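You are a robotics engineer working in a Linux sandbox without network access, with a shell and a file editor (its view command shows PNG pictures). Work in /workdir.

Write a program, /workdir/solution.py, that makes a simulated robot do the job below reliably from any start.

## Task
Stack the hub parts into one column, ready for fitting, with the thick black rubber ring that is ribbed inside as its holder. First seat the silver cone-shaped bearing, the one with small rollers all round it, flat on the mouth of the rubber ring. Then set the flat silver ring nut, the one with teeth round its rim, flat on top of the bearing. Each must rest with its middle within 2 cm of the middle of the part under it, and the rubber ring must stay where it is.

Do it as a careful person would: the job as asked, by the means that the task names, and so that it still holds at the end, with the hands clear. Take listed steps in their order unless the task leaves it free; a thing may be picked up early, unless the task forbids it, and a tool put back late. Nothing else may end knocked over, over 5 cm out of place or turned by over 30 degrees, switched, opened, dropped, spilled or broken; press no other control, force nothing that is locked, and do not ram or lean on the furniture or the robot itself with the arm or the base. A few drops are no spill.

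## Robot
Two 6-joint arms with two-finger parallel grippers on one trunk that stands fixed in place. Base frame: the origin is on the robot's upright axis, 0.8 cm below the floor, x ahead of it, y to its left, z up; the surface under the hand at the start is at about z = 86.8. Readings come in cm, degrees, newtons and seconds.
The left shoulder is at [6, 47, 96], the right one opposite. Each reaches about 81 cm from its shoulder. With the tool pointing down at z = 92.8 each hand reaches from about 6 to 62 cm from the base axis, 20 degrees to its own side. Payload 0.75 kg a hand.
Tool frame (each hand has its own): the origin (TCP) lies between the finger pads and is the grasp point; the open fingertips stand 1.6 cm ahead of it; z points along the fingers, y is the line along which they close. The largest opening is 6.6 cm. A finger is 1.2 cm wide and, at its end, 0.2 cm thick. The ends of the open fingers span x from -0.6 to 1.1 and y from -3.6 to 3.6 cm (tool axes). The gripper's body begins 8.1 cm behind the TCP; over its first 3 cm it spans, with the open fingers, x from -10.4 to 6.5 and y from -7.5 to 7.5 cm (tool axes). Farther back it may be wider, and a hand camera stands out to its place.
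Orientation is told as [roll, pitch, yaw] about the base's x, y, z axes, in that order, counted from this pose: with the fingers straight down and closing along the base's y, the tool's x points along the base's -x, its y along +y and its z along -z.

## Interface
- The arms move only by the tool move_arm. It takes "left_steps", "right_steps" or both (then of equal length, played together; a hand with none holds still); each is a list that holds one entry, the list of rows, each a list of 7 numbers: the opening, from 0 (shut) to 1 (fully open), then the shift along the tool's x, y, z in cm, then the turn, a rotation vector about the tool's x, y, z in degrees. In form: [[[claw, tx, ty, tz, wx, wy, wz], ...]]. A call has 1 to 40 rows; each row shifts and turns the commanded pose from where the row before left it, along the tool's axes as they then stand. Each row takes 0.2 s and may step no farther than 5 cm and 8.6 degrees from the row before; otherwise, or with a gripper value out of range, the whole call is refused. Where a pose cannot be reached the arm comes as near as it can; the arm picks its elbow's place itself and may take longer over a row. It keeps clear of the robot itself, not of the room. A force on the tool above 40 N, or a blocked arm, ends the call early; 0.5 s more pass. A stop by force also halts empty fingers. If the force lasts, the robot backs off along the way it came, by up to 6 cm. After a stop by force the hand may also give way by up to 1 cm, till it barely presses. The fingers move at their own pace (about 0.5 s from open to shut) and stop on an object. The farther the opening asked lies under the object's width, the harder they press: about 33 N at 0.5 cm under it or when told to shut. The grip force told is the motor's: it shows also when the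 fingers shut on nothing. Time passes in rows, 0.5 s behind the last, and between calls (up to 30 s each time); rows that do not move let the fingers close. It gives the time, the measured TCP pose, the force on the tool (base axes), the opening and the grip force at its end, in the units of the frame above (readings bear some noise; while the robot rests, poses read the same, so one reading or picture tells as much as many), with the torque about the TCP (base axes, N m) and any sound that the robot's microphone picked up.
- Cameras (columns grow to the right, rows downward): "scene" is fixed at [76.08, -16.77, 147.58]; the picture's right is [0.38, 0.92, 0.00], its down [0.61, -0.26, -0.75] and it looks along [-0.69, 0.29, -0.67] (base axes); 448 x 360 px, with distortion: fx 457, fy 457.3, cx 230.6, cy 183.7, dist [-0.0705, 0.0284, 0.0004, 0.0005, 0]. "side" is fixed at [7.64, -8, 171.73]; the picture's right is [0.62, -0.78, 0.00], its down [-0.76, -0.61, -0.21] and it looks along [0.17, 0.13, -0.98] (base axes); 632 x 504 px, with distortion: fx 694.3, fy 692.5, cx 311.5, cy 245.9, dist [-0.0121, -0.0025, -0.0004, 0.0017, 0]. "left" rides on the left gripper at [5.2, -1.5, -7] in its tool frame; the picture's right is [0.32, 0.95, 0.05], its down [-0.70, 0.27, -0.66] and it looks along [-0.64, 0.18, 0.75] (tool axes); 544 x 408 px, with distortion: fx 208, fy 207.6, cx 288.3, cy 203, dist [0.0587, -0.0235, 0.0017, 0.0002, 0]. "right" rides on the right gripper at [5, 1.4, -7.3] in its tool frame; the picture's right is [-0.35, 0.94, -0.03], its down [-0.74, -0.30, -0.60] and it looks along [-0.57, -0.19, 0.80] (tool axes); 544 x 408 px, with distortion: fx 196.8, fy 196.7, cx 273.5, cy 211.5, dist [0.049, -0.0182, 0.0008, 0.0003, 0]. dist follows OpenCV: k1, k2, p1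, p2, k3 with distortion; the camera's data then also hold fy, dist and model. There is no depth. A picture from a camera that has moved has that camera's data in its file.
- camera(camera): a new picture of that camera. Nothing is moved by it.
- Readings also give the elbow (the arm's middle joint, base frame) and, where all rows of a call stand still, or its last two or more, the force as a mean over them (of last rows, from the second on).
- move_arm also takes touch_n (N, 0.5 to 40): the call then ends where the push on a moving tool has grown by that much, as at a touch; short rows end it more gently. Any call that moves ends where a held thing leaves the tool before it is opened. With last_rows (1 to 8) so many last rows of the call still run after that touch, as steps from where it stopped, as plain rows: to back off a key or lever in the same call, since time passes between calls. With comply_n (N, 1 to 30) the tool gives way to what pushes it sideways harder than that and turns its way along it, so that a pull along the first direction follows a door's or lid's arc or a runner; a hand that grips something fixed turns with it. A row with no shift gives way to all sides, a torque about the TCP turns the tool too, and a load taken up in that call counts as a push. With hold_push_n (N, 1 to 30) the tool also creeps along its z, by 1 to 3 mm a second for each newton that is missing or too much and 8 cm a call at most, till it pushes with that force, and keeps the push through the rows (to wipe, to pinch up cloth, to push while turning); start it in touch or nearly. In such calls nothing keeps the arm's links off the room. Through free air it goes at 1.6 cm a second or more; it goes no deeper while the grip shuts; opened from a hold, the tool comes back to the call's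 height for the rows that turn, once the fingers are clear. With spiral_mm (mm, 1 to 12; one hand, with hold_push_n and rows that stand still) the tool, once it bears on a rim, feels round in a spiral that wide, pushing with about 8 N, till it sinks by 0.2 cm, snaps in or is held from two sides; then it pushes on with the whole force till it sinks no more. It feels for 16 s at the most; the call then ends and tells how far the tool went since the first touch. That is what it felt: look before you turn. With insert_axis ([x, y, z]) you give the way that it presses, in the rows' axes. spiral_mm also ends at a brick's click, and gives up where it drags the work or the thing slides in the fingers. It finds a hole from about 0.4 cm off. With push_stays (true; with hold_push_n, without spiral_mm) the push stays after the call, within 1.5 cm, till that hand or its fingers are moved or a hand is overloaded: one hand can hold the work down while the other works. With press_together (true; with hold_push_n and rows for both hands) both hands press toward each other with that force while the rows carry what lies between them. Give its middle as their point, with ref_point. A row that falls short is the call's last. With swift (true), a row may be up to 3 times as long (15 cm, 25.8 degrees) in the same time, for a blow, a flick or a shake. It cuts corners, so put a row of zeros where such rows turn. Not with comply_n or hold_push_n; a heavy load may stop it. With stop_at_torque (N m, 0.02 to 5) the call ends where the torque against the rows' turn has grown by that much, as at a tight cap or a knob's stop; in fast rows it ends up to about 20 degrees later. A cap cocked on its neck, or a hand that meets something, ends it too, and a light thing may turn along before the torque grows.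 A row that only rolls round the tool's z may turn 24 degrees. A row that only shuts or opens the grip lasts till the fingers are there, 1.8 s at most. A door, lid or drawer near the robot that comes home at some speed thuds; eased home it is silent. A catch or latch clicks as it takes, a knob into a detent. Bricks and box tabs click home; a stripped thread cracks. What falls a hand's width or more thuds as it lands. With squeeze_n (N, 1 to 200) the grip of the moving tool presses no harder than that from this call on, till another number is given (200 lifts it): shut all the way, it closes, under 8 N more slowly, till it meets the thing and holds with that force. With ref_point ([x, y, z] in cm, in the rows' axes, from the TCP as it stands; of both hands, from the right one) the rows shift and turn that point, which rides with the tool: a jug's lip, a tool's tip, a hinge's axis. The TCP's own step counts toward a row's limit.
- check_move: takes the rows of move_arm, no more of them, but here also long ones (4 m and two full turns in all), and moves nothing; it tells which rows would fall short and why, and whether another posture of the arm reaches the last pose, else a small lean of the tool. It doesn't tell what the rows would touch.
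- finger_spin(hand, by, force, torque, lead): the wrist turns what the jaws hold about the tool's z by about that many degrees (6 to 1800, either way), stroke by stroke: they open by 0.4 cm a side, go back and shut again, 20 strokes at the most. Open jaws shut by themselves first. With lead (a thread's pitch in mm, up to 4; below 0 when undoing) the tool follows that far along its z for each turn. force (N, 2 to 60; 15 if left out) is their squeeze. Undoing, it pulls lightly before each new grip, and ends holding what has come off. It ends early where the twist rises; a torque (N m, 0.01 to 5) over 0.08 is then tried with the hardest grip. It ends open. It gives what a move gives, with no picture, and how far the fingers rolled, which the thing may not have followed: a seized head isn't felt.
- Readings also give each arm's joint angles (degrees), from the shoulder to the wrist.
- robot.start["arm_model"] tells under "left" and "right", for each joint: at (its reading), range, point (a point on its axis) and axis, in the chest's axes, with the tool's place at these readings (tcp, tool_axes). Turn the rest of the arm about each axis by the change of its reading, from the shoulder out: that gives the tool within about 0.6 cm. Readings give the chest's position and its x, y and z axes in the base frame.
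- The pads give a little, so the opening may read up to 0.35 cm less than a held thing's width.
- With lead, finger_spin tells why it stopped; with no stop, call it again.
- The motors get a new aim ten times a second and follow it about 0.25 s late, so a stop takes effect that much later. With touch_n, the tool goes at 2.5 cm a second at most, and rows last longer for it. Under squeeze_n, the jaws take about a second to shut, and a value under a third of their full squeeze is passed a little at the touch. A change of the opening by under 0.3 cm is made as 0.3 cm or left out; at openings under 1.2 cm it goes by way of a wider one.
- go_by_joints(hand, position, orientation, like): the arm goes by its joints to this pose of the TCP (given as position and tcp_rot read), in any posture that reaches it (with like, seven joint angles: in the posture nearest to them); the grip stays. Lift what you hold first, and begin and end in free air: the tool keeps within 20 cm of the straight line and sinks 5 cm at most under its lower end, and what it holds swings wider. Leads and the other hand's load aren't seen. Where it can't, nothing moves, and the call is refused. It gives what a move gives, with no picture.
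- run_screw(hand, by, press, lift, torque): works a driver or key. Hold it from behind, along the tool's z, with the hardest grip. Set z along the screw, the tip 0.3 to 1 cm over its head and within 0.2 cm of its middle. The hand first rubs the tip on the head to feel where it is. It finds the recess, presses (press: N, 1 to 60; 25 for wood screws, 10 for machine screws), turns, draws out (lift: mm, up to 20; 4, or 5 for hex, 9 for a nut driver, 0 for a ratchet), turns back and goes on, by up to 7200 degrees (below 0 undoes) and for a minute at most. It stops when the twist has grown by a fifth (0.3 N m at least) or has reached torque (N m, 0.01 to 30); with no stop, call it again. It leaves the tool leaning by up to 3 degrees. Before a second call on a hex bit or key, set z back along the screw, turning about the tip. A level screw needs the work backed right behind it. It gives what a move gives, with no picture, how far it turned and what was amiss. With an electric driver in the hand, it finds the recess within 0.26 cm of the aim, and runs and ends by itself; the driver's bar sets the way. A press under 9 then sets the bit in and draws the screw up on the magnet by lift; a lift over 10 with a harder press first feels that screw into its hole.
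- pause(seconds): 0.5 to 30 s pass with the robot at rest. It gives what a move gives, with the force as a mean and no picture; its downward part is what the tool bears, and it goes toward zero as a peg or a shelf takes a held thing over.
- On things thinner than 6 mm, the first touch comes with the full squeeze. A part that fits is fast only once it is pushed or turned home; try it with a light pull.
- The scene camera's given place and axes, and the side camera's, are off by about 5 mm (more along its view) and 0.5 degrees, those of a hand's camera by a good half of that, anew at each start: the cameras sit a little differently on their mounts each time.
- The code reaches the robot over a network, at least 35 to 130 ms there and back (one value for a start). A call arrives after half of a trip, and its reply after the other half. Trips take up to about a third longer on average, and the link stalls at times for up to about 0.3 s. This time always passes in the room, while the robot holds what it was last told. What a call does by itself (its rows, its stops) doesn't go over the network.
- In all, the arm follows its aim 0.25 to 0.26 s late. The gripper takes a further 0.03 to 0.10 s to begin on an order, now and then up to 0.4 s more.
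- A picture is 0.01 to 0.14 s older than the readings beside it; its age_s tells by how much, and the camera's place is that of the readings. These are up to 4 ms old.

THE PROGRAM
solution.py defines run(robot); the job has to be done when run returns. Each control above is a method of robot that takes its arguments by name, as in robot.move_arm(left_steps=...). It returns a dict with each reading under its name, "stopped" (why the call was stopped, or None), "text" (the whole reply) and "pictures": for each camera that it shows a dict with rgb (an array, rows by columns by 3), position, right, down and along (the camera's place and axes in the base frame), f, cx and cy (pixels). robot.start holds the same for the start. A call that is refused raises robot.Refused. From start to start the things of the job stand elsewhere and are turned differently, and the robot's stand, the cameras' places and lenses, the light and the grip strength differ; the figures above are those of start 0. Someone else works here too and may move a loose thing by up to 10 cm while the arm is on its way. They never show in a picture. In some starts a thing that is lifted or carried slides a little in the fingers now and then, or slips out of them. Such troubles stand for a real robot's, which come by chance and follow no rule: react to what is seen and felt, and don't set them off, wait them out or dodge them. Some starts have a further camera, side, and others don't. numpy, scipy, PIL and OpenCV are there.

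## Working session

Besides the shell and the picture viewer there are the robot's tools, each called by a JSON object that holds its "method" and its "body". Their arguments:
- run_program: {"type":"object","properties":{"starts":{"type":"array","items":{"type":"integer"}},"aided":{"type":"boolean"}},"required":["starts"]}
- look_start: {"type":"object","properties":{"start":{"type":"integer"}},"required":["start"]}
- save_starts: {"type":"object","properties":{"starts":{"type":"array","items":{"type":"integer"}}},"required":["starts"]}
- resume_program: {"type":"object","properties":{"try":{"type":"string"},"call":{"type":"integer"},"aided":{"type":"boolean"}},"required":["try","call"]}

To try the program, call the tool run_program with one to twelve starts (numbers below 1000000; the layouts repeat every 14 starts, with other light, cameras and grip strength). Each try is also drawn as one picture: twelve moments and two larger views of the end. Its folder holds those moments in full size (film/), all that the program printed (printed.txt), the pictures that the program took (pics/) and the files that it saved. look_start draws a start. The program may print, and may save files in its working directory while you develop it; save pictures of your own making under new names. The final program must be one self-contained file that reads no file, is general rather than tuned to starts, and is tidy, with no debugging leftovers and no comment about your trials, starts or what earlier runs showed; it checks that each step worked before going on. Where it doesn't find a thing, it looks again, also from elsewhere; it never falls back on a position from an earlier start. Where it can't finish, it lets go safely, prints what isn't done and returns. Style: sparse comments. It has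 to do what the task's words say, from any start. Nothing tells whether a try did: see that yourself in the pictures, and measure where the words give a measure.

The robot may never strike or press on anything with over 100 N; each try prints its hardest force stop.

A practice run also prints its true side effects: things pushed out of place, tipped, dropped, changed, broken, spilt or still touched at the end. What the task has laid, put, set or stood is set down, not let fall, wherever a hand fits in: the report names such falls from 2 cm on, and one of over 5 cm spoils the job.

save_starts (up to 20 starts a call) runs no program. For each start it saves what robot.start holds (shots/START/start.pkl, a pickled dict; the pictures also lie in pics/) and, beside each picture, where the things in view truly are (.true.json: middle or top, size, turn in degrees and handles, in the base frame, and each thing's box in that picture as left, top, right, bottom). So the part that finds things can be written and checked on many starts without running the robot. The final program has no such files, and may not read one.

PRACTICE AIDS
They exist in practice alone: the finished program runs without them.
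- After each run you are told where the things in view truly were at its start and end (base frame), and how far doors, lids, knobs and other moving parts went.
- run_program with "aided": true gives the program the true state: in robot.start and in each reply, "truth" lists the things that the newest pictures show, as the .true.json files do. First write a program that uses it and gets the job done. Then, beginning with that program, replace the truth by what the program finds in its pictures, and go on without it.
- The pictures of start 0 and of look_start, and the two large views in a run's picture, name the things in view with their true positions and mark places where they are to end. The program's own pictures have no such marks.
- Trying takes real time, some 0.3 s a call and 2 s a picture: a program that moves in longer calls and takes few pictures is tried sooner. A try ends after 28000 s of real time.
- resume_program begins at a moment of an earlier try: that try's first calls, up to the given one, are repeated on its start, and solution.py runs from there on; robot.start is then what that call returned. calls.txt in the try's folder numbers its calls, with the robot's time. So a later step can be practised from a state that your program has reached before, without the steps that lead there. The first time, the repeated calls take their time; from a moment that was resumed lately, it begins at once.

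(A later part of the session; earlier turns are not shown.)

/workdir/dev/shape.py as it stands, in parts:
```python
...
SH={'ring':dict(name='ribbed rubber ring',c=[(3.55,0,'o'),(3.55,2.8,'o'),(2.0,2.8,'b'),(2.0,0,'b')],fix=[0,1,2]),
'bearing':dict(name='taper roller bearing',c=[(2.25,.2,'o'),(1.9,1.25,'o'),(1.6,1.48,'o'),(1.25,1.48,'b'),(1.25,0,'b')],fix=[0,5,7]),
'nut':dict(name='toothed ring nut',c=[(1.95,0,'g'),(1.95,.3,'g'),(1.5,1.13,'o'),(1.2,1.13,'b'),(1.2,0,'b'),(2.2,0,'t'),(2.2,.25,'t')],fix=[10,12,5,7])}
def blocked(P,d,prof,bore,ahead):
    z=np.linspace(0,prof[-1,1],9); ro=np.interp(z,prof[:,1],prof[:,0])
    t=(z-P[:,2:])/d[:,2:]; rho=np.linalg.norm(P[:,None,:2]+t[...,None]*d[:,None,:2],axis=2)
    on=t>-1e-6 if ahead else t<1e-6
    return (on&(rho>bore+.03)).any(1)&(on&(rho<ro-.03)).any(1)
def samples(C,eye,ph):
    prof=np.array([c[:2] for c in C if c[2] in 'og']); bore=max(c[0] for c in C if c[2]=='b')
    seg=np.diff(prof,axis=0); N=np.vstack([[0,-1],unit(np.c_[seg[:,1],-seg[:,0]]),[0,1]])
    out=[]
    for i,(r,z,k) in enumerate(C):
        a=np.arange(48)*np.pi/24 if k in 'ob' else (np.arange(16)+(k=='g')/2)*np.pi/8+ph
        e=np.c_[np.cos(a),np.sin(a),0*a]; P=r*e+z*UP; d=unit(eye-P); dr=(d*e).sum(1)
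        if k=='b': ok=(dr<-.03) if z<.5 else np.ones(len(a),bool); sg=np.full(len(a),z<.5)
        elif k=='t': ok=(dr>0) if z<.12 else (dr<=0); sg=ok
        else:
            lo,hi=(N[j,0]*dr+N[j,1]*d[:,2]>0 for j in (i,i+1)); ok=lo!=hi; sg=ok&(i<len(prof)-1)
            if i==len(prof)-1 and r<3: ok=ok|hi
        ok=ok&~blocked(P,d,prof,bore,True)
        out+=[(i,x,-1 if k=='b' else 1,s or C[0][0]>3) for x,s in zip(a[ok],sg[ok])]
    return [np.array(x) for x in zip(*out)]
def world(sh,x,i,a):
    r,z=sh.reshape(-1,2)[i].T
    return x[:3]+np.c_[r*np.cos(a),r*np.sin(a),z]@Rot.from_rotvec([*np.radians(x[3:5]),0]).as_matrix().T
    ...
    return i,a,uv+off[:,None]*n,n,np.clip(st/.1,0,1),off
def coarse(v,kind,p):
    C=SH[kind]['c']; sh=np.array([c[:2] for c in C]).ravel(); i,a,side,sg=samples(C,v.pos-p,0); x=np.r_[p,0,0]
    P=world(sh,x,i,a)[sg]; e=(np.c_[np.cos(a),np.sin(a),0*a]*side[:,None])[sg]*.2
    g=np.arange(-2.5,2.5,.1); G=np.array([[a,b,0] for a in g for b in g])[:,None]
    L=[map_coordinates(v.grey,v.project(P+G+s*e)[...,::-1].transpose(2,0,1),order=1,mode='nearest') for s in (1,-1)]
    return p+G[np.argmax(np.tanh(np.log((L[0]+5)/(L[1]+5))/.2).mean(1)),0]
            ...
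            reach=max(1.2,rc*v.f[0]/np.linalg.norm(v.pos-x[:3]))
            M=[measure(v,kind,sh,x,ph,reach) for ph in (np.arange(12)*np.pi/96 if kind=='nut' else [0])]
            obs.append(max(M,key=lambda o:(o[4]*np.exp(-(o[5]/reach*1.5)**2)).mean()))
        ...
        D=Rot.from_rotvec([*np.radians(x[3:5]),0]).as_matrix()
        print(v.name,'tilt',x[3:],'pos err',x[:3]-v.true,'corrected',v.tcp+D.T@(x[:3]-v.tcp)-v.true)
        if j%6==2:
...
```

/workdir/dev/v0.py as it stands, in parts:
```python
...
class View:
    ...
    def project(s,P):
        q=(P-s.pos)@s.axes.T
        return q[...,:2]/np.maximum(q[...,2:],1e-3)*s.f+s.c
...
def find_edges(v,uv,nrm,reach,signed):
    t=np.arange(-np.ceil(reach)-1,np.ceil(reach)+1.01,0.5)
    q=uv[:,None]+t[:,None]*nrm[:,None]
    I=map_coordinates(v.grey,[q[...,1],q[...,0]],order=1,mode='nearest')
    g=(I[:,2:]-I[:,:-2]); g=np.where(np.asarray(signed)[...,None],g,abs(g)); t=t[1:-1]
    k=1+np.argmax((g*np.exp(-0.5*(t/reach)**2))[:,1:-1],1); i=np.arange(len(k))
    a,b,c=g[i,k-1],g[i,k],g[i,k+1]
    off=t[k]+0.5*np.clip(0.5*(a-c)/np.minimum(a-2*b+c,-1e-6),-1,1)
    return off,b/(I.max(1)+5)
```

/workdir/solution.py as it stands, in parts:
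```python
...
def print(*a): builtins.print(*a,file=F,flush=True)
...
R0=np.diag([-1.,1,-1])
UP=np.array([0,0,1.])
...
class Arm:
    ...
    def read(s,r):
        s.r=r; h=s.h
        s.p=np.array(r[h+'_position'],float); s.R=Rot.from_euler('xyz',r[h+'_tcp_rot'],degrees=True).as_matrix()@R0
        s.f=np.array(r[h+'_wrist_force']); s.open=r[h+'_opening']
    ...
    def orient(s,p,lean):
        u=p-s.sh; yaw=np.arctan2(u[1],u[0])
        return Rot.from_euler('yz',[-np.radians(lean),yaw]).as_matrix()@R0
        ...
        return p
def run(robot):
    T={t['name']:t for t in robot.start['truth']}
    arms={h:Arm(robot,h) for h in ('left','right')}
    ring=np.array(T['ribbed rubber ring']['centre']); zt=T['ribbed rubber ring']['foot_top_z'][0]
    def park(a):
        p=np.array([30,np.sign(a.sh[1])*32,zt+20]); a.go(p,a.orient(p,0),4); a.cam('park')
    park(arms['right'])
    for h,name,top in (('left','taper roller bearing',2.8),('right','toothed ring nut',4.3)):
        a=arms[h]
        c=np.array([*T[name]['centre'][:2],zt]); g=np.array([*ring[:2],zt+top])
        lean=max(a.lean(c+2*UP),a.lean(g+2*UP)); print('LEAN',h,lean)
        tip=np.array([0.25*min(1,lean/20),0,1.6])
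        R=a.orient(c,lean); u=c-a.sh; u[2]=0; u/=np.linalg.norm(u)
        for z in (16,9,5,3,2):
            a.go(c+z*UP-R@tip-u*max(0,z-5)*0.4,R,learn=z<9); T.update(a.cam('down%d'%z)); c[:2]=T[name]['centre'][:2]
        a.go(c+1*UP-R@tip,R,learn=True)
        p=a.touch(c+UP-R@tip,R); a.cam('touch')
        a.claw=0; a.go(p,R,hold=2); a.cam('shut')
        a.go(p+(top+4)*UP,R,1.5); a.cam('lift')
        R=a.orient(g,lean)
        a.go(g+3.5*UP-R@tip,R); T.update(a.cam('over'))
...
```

```bash
cd /workdir; python3 - <<'E'
s=open('dev/v0.py').read()
s=s.replace("g=np.where(np.asarray(signed)[...,None],g,abs(g))","sg=np.asarray(signed,float)[...,None]; g=np.where(sg!=0,g*sg,abs(g))")
open('dev/v0.py','w').write(s)
s=open('dev/shape.py').read()
a=s.index("        if k=='b': ok="); b=s.index("    return [np.array(x) for x in zip(*out)]")
s=s[:a]+"""        sg=np.ones(len(a))
        if k=='b': ok=dr<-.08; sg*=1 if z<.5 else -1
        elif k=='t': ok=(dr>0.05) if i==5 else (dr<=0.05)
        else:
            lo,hi=(N[j,0]*dr+N[j,1]*d[:,2] for j in (i,i+1)); ok=(lo>0)!=(hi>0)
            if i==len(prof)-1: ok=lo>.15; sg=-sg
        ok=ok&~blocked(P,d,prof,bore,True)
        out+=[(i,x,-1 if k=='b' else 1,s) for x,s in zip(a[ok],sg[ok])]
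"""+s[b:]
s=s.replace("(1.2,1.13,'b'),(1.2,0,'b')","(1.24,1.13,'b'),(1.22,0.05,'b')").replace("fix=[10,12,5,7]","fix=[10,12,5,7,11]").replace("(1.25,1.48,'b'),(1.25,0,'b')","(1.29,1.48,'b'),(1.2,.15,'b')")
s=s.replace("print(v.name,'tilt',x[3:],'pos err',x[:3]-v.true,'corrected',v.tcp+D.T@(x[:3]-v.tcp)-v.true)","j%6 in (0,1,2,5) and print(v.name,'tilt',x[3:],'corrected',v.tcp+D.T@(x[:3]-v.tcp)-v.true)")
open('dev/shape.py','w').write(s)
E
python3 dev/shape.py
```

```text
Traceback (most recent call last):
  File "/workdir/dev/shape.py", line 54, in <module>
    p=coarse(v,kind,np.array([*t['centre'][:2],t['foot_top_z'][0]])); v.name=f"{st} {e['tag']}"; v.true=np.array([*t['centre'][:2],t['foot_top_z'][0]]); v.tcp=e['p']
  File "/workdir/dev/shape.py", line 42, in coarse
    P=world(sh,x,i,a)[sg]; e=(np.c_[np.cos(a),np.sin(a),0*a]*side[:,None])[sg]*.2
      ~~~~~~~~~~~~~~~^^^^
IndexError: arrays used as indices must be of integer (or boolean) type
```

View /workdir/dev/p.png

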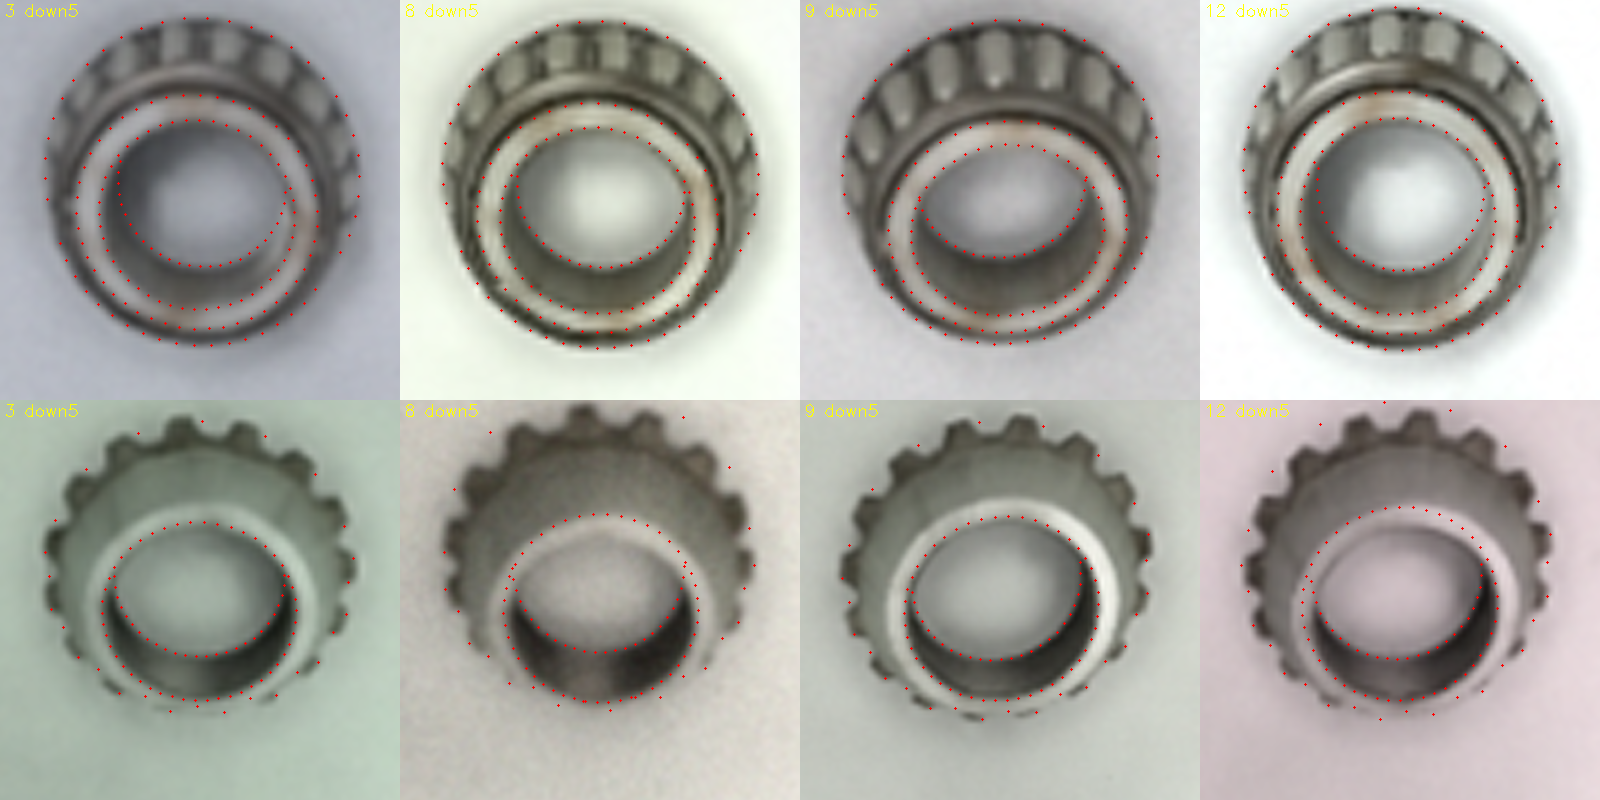

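```bash
cd /workdir; python3 - <<'E'
s=open('dev/shape.py').read()
s=s.replace("x=np.r_[p,0,0]\n","x=np.r_[p,0,0]; sg=sg>0\n")
s=s.replace("for ph in (np.arange(12)*np.pi/96 if kind=='nut' else [0])]","for ph in [np.angle(-harm(v,x,2.08,.12,16))/16]]")
s=s.replace("def coarse","""def harm(v,x,r,z,k):
    a=np.arange(192)*np.pi/96; P=world(np.array([r,z]),x,np.zeros(192,int),a)
    I=np.log(5+map_coordinates(v.grey,v.project(P).T[::-1],order=1,mode='nearest'))
    return 2*(I*np.exp(1j*k*a)).mean()
def coarse""")
s=s.replace("-v.true)\n        if j%6","-v.true,np.array([abs(harm(v,x,*((2.08,.12) if kind=='nut' else (2.1,.7)),k)) for k in (15,16,17,18,19)]))\n        if j%6")
open('dev/shape.py','w').write(s)
E
python3 dev/shape.py
```

```text
bearing [[2.25, 0.177], [1.931, 1.34], [1.595, 1.48], [1.297, 1.48], [1.209, 0.176]] 0.13053390543240542
3 down16 tilt [-2.32 -3.79] corrected [-0.89 -0.76  0.11] [0.01 0.   0.02 0.04 0.03]
3 down9 tilt [-1.61 -2.92] corrected [-0.59 -0.96  0.17] [0.02 0.01 0.02 0.05 0.07]
3 down5 tilt [-1.36 -3.1 ] corrected [-0.62 -0.97  0.07] [0.01 0.01 0.01 0.05 0.08]
3 touch tilt [-2.37 -3.75] corrected [-0.61 -0.92 -0.05] [0.04 0.03 0.03 0.08 0.1 ]
8 down16 tilt [ 1.6  -0.06] corrected [-0.33 -0.11  0.14] [0.   0.01 0.01 0.04 0.04]
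8 down9 tilt [1.58 0.37] corrected [-0.1  -0.01  0.02] [0.01 0.02 0.02 0.06 0.07]
8 down5 tilt [1.22 0.43] corrected [-0.06  0.12 -0.03] [0.02 0.02 0.   0.06 0.09]
8 touch tilt [ 0.9  -0.21] corrected [-0.09  0.17 -0.14] [0.03 0.03 0.02 0.07 0.12]
9 down16 tilt [-3.11  3.68] corrected [-0.15  0.74  0.19] [0.01 0.01 0.02 0.05 0.06]
9 down9 tilt [-2.39  3.61] corrected [-0.17  0.46  0.06] [0.01 0.01 0.03 0.07 0.09]
9 down5 tilt [-3.1   3.23] corrected [-0.22  0.58 -0.02] [0.01 0.01 0.01 0.08 0.1 ]
9 touch tilt [-2.85  2.59] corrected [-0.11  0.63 -0.15] [0.03 0.03 0.04 0.09 0.1 ]
12 down16 tilt [ 1.49 -0.41] corrected [0.05 0.31 0.37] [0.01 0.01 0.02 0.05 0.06]
12 down9 tilt [ 1.1  -0.46] corrected [-0.13  0.22  0.23] [0.01 0.02 0.01 0.06 0.09]
12 down5 tilt [ 0.9 -0.9] corrected [-0.25  0.14  0.12] [0.01 0.02 0.01 0.06 0.1 ]
12 touch tilt [ 0.53 -1.44] corrected [-0.27  0.17  0.04] [0.01 0.03 0.03 0.09 0.1 ]
nut [[1.99, 0.027], [2.066, 0.251], [1.561, 1.13], [1.293, 1.13], [1.207, 0.104], [2.2, 0.0], [2.2, 0.261]] 0.13550674136909052
3 down16 tilt [ 0.54 -1.47] corrected [-0.86 -0.18  0.46] [0.04 0.12 0.02 0.   0.  ]
3 down9 tilt [ 0.52 -1.17] corrected [-0.58 -0.22  0.35] [0.06 0.19 0.07 0.   0.01]
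3 down5 tilt [ 0.5  -0.56] corrected [-0.39 -0.18  0.31] [0.08 0.2  0.1  0.01 0.01]
3 touch tilt [ 0.38 -0.42] corrected [-0.32 -0.24  0.22] [0.06 0.16 0.13 0.03 0.02]
8 down16 tilt [ 0.86 -1.94] corrected [-0.65 -0.49 -0.04] [0.05 0.13 0.06 0.   0.01]
8 down9 tilt [ 0.76 -1.08] corrected [-0.33 -0.45  0.07] [0.06 0.17 0.08 0.02 0.  ]
8 down5 tilt [ 0.52 -0.96] corrected [-0.23 -0.41  0.08] [0.07 0.18 0.11 0.02 0.01]
8 touch tilt [ 0.46 -0.29] corrected [-0.14 -0.37 -0.01] [0.04 0.16 0.1  0.07 0.01]
9 down16 tilt [ 2.51 -1.32] corrected [-0.5  -0.1   0.06] [0.04 0.17 0.04 0.01 0.01]
9 down9 tilt [ 1.85 -0.65] corrected [-0.25  0.09  0.02] [0.07 0.23 0.08 0.01 0.01]
9 down5 tilt [ 1.71 -0.86] corrected [-0.24  0.14 -0.04] [0.08 0.23 0.09 0.03 0.02]
9 touch tilt [ 1.62 -0.51] corrected [-0.21  0.08 -0.06] [0.08 0.19 0.13 0.04 0.  ]
12 down16 tilt [ 0.7  -2.49] corrected [-0.68  0.07  0.27] [0.05 0.15 0.04 0.01 0.  ]
12 down9 tilt [ 0.61 -2.34] corrected [-0.6   0.18  0.2 ] [0.08 0.22 0.08 0.02 0.01]
12 down5 tilt [ 0.33 -2.04] corrected [-0.53  0.22  0.21] [0.1  0.24 0.11 0.02 0.01]
12 touch tilt [ 0.33 -2.11] corrected [-0.57  0.25  0.14] [0.08 0.2  0.14 0.02 0.02]
```

```bash
cd /workdir; cp solution.py dev/exp2.py; python3 - <<'E'
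s=open('solution.py').read()
s=s[:s.index('def run(robot)')]+'''def run(robot):
    rng=np.random.default_rng(0); L=[]
    b=Arm(robot,'right'); p=np.array([30,-35,108.]); b.go(p,b.orient(p,0),4)
    a=Arm(robot,'left'); a.Rc=R0.copy()
    def go(p,R,**k):
        a.go(p,R,**k); L.append((a.pc,a.Rc,a.p,a.R,a.r['left_joint angles'],a.f,a.r['time']))
    for c,lean in (([35,20,100.],0),([45,3,97.],15)):
        c=np.array(c); R=a.orient(c,lean); go(c,R); go(c,R,hold=5); go(c,R,hold=10)
        for z in [1,2,3,4,5,6,6,5.5,5,4.5,4,3.5,3,2,1,0,-.1,-.2,-.3,-.4,-.5,-.6]: go(c+z*UP,R)
        for k in range(25):
            go(c+rng.normal(size=3)*[1,1,1.2]*(1.2 if k<15 else .4),Rot.from_rotvec(rng.normal(size=3)*.02).as_matrix()@R)
    pickle.dump((robot.start['arm_model'],robot.start['chest position'],L),open('log.pkl','wb'))
'''
open('solution.py','w').write(s)
E
```

```text
(no output)
```

{"method": "run_program", "body": {"starts": [9,2], "aided": true}}

```text
start 9: the program ran to its end; ended at 91 s after 101 calls; force stops 1, the hardest at 40 N; side effects: none; picture: runs/006_start9/film.png
truly, at the start (base frame, cm): taper roller bearing middle [46.6, 18.4, 86.1], turned 2.0 degrees; ribbed rubber ring middle [44.4, -2.1, 86.8], turned -152.0 degrees; toothed ring nut middle [48.1, -15.2, 86.0], turned 146.0 degrees; rusty mounting plate middle [63.2, -19.5, 86.0], turned -62.0 degrees; push-fit air connector middle [62.6, -26.0, 86.8], turned 162.0 degrees; rusty stud hook middle [62.1, 0.3, 86.5], turned -109.0 degrees; long guard bracket middle [63.4, -3.9, 86.3], turned -147.0 degrees; adjustable link rod middle [66.3, -7.0, 86.4], turned 126.0 degrees; parts scale tare button middle [59.0, 35.6, 87.3], slid to -0.0 (shut 0.0, open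 0.2); stepped clamp middle [69.1, 10.8, 86.0], turned -7.0 degrees; grey mounting plate middle [73.8, -13.6, 86.2], turned 67.0 degrees
truly, at the end (base frame, cm): taper roller bearing middle [46.6, 18.4, 86.1], turned 2.0 degrees; ribbed rubber ring middle [44.4, -2.1, 86.8], turned -152.0 degrees; toothed ring nut middle [48.1, -15.2, 86.0], turned 146.0 degrees; rusty stud hook middle [62.1, 0.3, 86.5], turned -109.0 degrees; long guard bracket middle [63.4, -3.9, 86.3], turned -147.0 degrees; adjustable link rod middle [66.3, -7.0, 86.4], turned 126.0 degrees; stepped clamp middle [69.1, 10.8, 86.0], turned -7.0 degrees; rod end middle [71.9, -2.9, 86.2], turned 126.0 degrees; rusty mounting plate middle [63.2, -19.5, 86.0], turned -62.0 degrees; slide clip middle [74.9, 5.0, 85.9], turned -150.0 degrees; grey mounting plate middle [73.8, -13.6, 86.2], turned 67.0 degrees; amber reflector middle [78.4, 0.4, 85.8], turned -150.0 degrees; push-fit air connector middle [62.6, -26.0, 86.8], turned 162.0 degrees; parts scale tare button middle [59.0, 35.6, 87.3], slid to -0.0 (shut 0.0, open 0.2); bolt gauge block middle [54.8, -54.6, 87.9], turned -95.0 degrees; channel bracket middle [78.7, 16.5, 87.2], turned 125.0 degrees
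truly, parts that move: parts scale tare button slides from 0 (shut) to 2 (open) mm: -0 at the start, -0 to -0 on the way, -0 at the end

start 2: the program ran to its end; ended at 90 s after 101 calls; force stops 0; side effects: none; picture: runs/006_start2/film.png
truly, at the start (base frame, cm): taper roller bearing middle [40.1, 15.7, 87.6], turned -34.0 degrees; ribbed rubber ring middle [41.5, 3.4, 88.3], turned 47.0 degrees; toothed ring nut middle [41.6, -7.4, 87.4], turned 126.0 degrees; rusty stud hook middle [61.7, 19.1, 88.0], turned -113.0 degrees; push-fit air connector middle [64.6, -12.2, 88.2], turned 170.0 degrees; rusty mounting plate middle [64.2, -5.7, 87.5], turned -54.0 degrees; long guard bracket middle [62.9, 10.6, 87.8], turned -140.0 degrees; bolt gauge block middle [59.6, -40.1, 89.4], turned -92.0 degrees; stepped clamp middle [68.8, 29.7, 87.5], turned -11.0 degrees; adjustable link rod middle [65.5, 7.1, 87.9], turned 134.0 degrees; air tube middle [72.6, -19.1, 87.4]; slide clip middle [72.3, 20.2, 87.4], turned -142.0 degrees; rod end middle [70.4, 12.0, 87.6], turned 134.0 degrees; parts scale middle [61.7, 53.2, 87.8], turned -85.0 degrees
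truly, at the end (base frame, cm): taper roller bearing middle [40.1, 15.7, 87.6], turned -34.0 degrees; ribbed rubber ring middle [41.5, 3.4, 88.3], turned 47.0 degrees; toothed ring nut middle [41.6, -7.4, 87.4], turned 126.0 degrees; long guard bracket middle [62.9, 10.6, 87.8], turned -140.0 degrees; adjustable link rod middle [65.5, 7.1, 87.9], turned 134.0 degrees; rusty mounting plate middle [64.2, -5.7, 87.5], turned -54.0 degrees; rusty stud hook middle [61.7, 19.1, 88.0], turned -113.0 degrees; push-fit air connector middle [64.6, -12.2, 88.2], turned 170.0 degrees; rod end middle [70.4, 12.0, 87.6], turned 134.0 degrees; grey mounting plate middle [72.5, 2.9, 87.7], turned 52.0 degrees; slide clip middle [72.3, 20.2, 87.4], turned -142.0 degrees; long link strap middle [76.6, -1.9, 87.0], turned -147.0 degrees; amber reflector middle [76.4, 16.2, 87.3], turned -142.0 degrees; bolt gauge block middle [59.6, -40.1, 89.4], turned -92.0 degrees; long link strap middle [78.7, -3.8, 87.0], turned 39.0 degrees; stepped clamp middle [68.8, 29.7, 87.5], turned -11.0 degrees
```

```bash
cd /workdir; cat > dev/lag.py <<'E'
import pickle,numpy as np,sys
from scipy.spatial.transform import Rotation as Rot
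np.set_printoptions(precision=2,suppress=True,linewidth=170)
try:
    import matplotlib; matplotlib.use('Agg'); import matplotlib.pyplot as plt
except Exception as e: plt=None; print('no mpl')
J=[0,1,3,4,5,6]
import cv2
img=np.full((1200,1600,3),255,np.uint8)
for si,st in enumerate((2,9)):
    M,ch,L=pickle.load(open(f'runs/006_start{st}/log.pkl','rb')); m=M['left']
    q0=np.array(m['at'])[J]; pts=np.array(m['point'])[J]+ch; ax=np.array(m['axis'])[J]; tcp=np.array(m['tcp'])+ch; TR=np.array(m['tool_axes']).T
    def fk(q):
        R=np.eye(3);t=np.zeros(3);A=[];P=[]
        for a,p,d in zip(ax,pts,np.radians(q-q0)):
            A.append(R@a);P.append(R@p+t); r=Rot.from_rotvec(a*d).as_matrix(); t=t+R@(p-r@p); R=R@r
        p=R@tcp+t; A=np.array(A)
        return p,R@TR,np.vstack([np.cross(A,p-np.array(P)).T,A.T])*np.pi/180
    def ik(p,R,q):
        for _ in range(15):
            a,b,Jc=fk(q); q=q+np.linalg.solve(Jc,np.r_[p-a,Rot.from_matrix(R@b.T).as_rotvec()])
        return q
    for tr in (0,1):
        E=np.array([np.r_[fk(np.array(l[4])[J])[0]-l[2],np.degrees(Rot.from_matrix(fk(np.array(l[4])[J])[1]@l[3].T).as_rotvec())] for l in L])
        print('fk err',tr,E.mean(0),E.std(0)); TR=TR.T
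    TR=np.array(m['tool_axes'])
    Q=np.array([ik(l[2],l[3],np.array(l[4])[J]) for l in L]); C=np.array([ik(l[0],l[1],q) for l,q in zip(L,Q)])
    lag=C-Q; dq=np.diff(Q,axis=0,prepend=Q[:1]); dc=np.diff(C,axis=0,prepend=C[:1])
    for seg in (slice(1,50),slice(51,100)):
        for sg in (1,-1):
            print(st,seg.start,sg,[f'{np.median(x):.2f}({np.std(x):.2f},{len(x)})' if len(x) else '-' for x in (lag[seg,j][dq[seg,j]*sg>.2] for j in range(6))])
    for j in range(6):
        y0=j*200+100
        for v in (-1,0,1): cv2.line(img,(si*800,y0-40*v),(si*800+790,y0-40*v),(200,200,200),1)
        for k in range(100):
            cv2.circle(img,(si*800+k*8,int(y0-40*np.clip(lag[k,j],-2.4,2.4))),3,(0,0,255) if dq[k,j]>.12 else (255,0,0) if dq[k,j]<-.12 else (0,0,0),-1)
cv2.imwrite('dev/p.png',cv2.resize(img,None,fx=.75,fy=.75,interpolation=cv2.INTER_AREA))
E
python3 dev/lag.py; grep -n stopped runs/006_start9/out.txt | cut -c1-150
```

```text
no mpl
fk err 0 [ 0.01 -0.01 -0.02 -0.    0.01  0.01] [0.02 0.02 0.04 0.05 0.05 0.05]
fk err 1 [ 0.01 -0.01 -0.02 -0.55 -0.53  0.01] [0.02 0.02 0.04 0.06 0.06 0.05]
2 1 1 ['0.25(0.09,11)', '0.58(0.13,8)', '0.70(0.12,21)', '0.39(0.07,8)', '-0.32(0.20,16)', '0.41(0.17,12)']
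2 1 -1 ['-0.20(0.06,11)', '-1.67(0.12,4)', '-0.40(0.17,19)', '0.03(0.08,13)', '-0.94(0.10,25)', '-0.33(0.17,9)']
2 51 1 ['0.17(0.06,10)', '0.07(0.29,13)', '0.82(0.41,23)', '0.33(0.13,12)', '-0.31(0.38,19)', '0.46(0.17,10)']
2 51 -1 ['-0.16(0.08,11)', '-2.47(0.61,16)', '-0.27(0.60,19)', '-0.14(0.16,8)', '-1.02(0.27,25)', '-0.04(0.15,9)']
fk err 0 [ 0.01 -0.    0.01  0.02  0.01 -0.02] [0.03 0.03 0.03 0.05 0.05 0.05]
fk err 1 [ 0.01 -0.    0.01 -0.64 -0.64 -0.02] [0.03 0.03 0.03 0.06 0.05 0.05]
9 1 1 ['0.41(0.05,10)', '0.54(0.41,10)', '1.05(0.19,20)', '0.15(0.08,8)', '-0.61(0.16,16)', '0.23(0.19,14)']
9 1 -1 ['-0.10(0.13,10)', '-1.56(0.66,7)', '-0.18(0.14,18)', '-0.27(0.14,12)', '-1.27(0.13,24)', '-0.23(0.23,9)']
9 51 1 ['0.38(0.07,9)', '-1.43(1.01,16)', '2.45(1.06,26)', '0.16(0.15,11)', '-1.60(0.57,19)', '0.01(0.15,10)']
9 51 -1 ['0.03(0.07,9)', '-4.36(0.56,16)', '1.08(1.18,20)', '-0.29(0.12,10)', '-2.51(0.48,25)', '-0.22(0.13,10)']
65:left at [45.23  3.05 99.35] err [ 0.12  0.21 -1.65] [-0.01  2.9   0.35] f [-30.14   0.52 -10.6 ]  op 6.59 stopped in row 1 (left hand): the force o
```

View /workdir/dev/p.png

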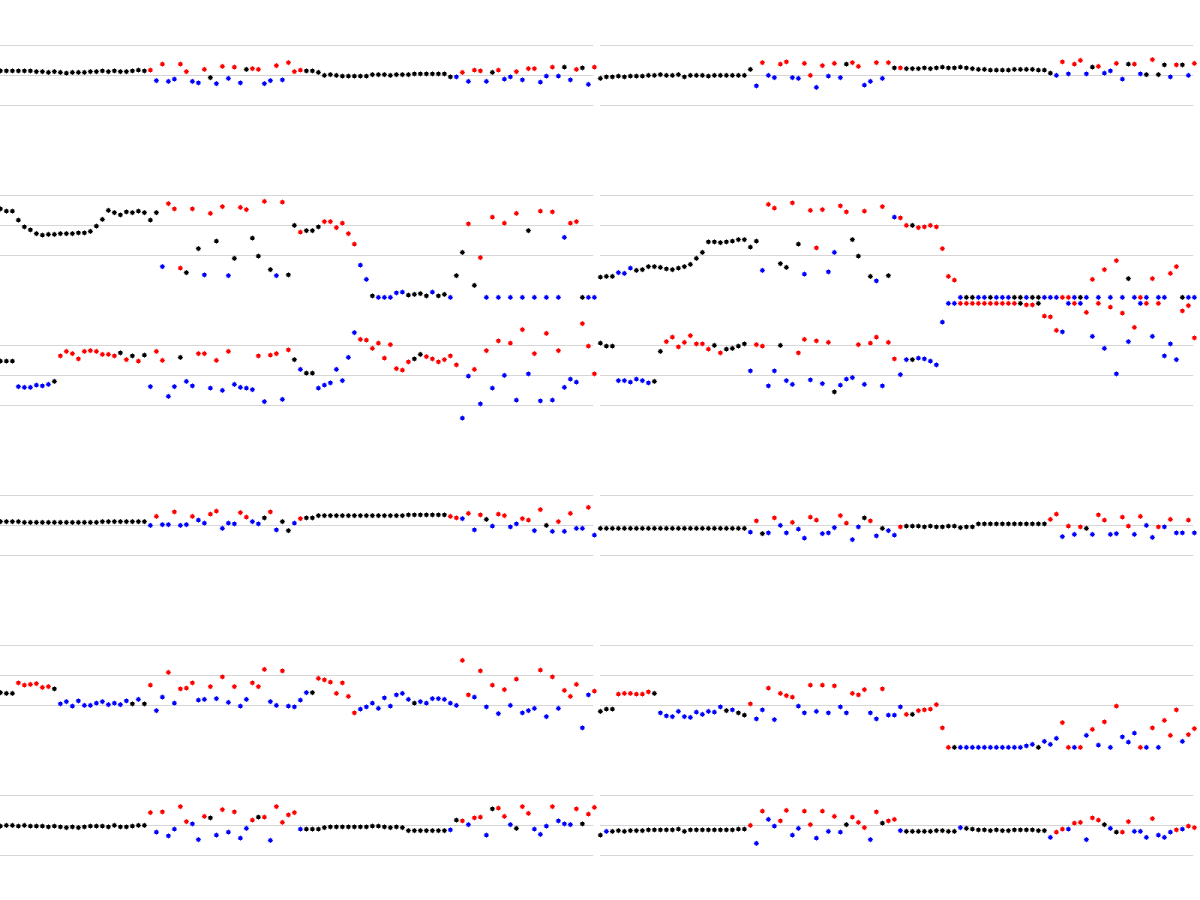

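```bash
cd /workdir; python3 - <<'E'
s=open('dev/lag.py').read()
s=s.replace("    TR=np.array(m['tool_axes'])\n","")
s=s[:s.index("    for seg in")]+"""    for k in list(range(0,2))+list(range(49,66 if st==2 else 61)): print(k,L[k][6],L[k][2]-L[k][0],np.degrees(Rot.from_matrix(L[k][3]@L[k][1].T).magnitude()).round(1),'lag',lag[k][[1,2,4]],'dq',dq[k][[1,2,4]],L[k][5])
"""
s=s.replace("print('fk err',tr,E.mean(0),E.std(0));","")
exec(s)
E
```

```text
Traceback (most recent call last):
  File "<stdin>", line 6, in <module>
  File "<string>", line 25
    TR=TR.T
IndentationError: unexpected indent
```

```bash
cd /workdir; python3 - <<'E'
s=open('dev/lag.py').read()
s=s.replace("    TR=np.array(m['tool_axes'])\n","")
s=s[:s.index("    for seg in")]+"""    for k in list(range(0,2))+list(range(50,64 if st==2 else 59)): print(k,L[k][6],L[k][2]-L[k][0],np.degrees(Rot.from_matrix(L[k][3]@L[k][1].T).magnitude()).round(1),'lag',lag[k][[1,2,4]],'dq',dq[k][[1,2,4]],L[k][5][2])
"""
s=s.replace("print('fk err',tr,E.mean(0),E.std(0)); ","")
exec(s)
E
```

```text
no mpl
0 3.9 [0.05 0.13 0.61] 0.4 lag [ 0.54  0.46 -0.6 ] dq [0. 0. 0.] 6.3
1 5.7 [0.05 0.14 0.56] 0.4 lag [ 0.47  0.45 -0.62] dq [0.07 0.01 0.03] 2.9
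50 47.9 [ 0.03  0.33 -0.2 ] 1.0 lag [-0.23  0.17 -0.85] dq [ 31.51 -43.81  -1.62] -1.4
51 49.6 [ 0.05  0.28 -0.19] 0.8 lag [-0.17  0.07 -0.59] dq [-0.05  0.11 -0.26] 1.0
52 52.3 [ 0.05  0.28 -0.19] 0.8 lag [-0.17  0.07 -0.59] dq [0. 0. 0.] 1.7
53 53.1 [ 0.03  0.25 -0.33] 0.7 lag [-0.06 -0.42 -0.12] dq [ 0.04 -1.69  1.56] -8.4
54 53.8 [-0.03  0.19 -0.1 ] 0.5 lag [ 0.11 -0.33 -0.19] dq [ 0.11 -2.51  2.21] -8.9
55 54.6 [-0.02  0.2  -0.06] 0.5 lag [ 0.11 -0.25 -0.26] dq [ 0.44 -2.79  2.35] -10.6
56 55.3 [-0.03  0.18 -0.02] 0.6 lag [-0.08  0.18 -0.61] dq [ 0.83 -3.53  2.8 ] -10.1
57 56.1 [-0.03  0.16 -0.07] 0.5 lag [ 0.06 -0.17 -0.28] dq [ 0.77 -3.25  2.38] -11.8
58 56.8 [-0.01  0.13  0.  ] 0.5 lag [-0.23  0.5  -0.67] dq [ 1.6  -5.08  3.48] -11.9
59 57.5 [-0.01  0.13  0.05] 0.6 lag [-0.52  1.16 -1.14] dq [ 0.29 -0.66  0.47] -12.2
60 58.3 [ 0.04  0.06 -0.77] 1.3 lag [-1.25  1.03 -1.07] dq [ 0.01  2.47 -1.68] 8.8
61 59.0 [ 0.1   0.01 -1.26] 1.7 lag [-1.75  1.05 -1.  ] dq [-0.09  2.05 -1.56] 8.9
62 59.8 [ 0.13  0.02 -1.97] 2.4 lag [-2.31  0.8  -0.89] dq [ 0.07  2.13 -1.49] 8.5
63 60.5 [ 0.13  0.04 -2.17] 2.7 lag [-2.6   0.98 -1.08] dq [-0.12  1.54 -1.12] 7.0
0 3.7 [ 0.03 -0.19 -0.66] 1.9 lag [-1.74  1.06 -1.22] dq [0. 0. 0.] 4.2
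1 5.5 [ 0.04 -0.15 -0.69] 1.9 lag [-1.72  0.96 -1.15] dq [-0.03  0.1  -0.07] 3.9
50 48.0 [-0.07  0.42  0.18] 0.9 lag [ 0.25  0.03 -1.08] dq [ 31.28 -43.61  -1.68] -8.3
51 49.7 [-0.03  0.35  0.2 ] 0.9 lag [ 0.01  0.5  -1.31] dq [ 0.24 -0.48  0.23] -7.7
52 52.5 [-0.03  0.35  0.2 ] 0.9 lag [ 0.01  0.5  -1.31] dq [0. 0. 0.] -9.1
53 53.2 [0.   0.31 0.16] 0.8 lag [-0.06  0.54 -1.17] dq [ 0.22 -2.21  1.89] -8.8
54 54.0 [0.   0.33 0.16] 0.8 lag [-0.04  0.51 -1.16] dq [ 0.26 -2.38  2.12] -9.8
55 54.8 [-0.02  0.34  0.16] 0.8 lag [-0.    0.43 -1.13] dq [ 0.39 -2.63  2.24] -10.0
56 55.5 [0.01 0.34 0.06] 0.8 lag [-0.05  0.32 -0.97] dq [ 0.67 -2.96  2.29] -11.7
57 56.3 [0.08 0.29 0.08] 0.9 lag [-0.66  1.52 -1.65] dq [ 1.51 -4.78  3.37] -12.2
58 57.0 [0.11 0.2  0.14] 0.8 lag [-1.28  2.8  -2.22] dq [ 1.91 -5.65  3.64] -13.1
```

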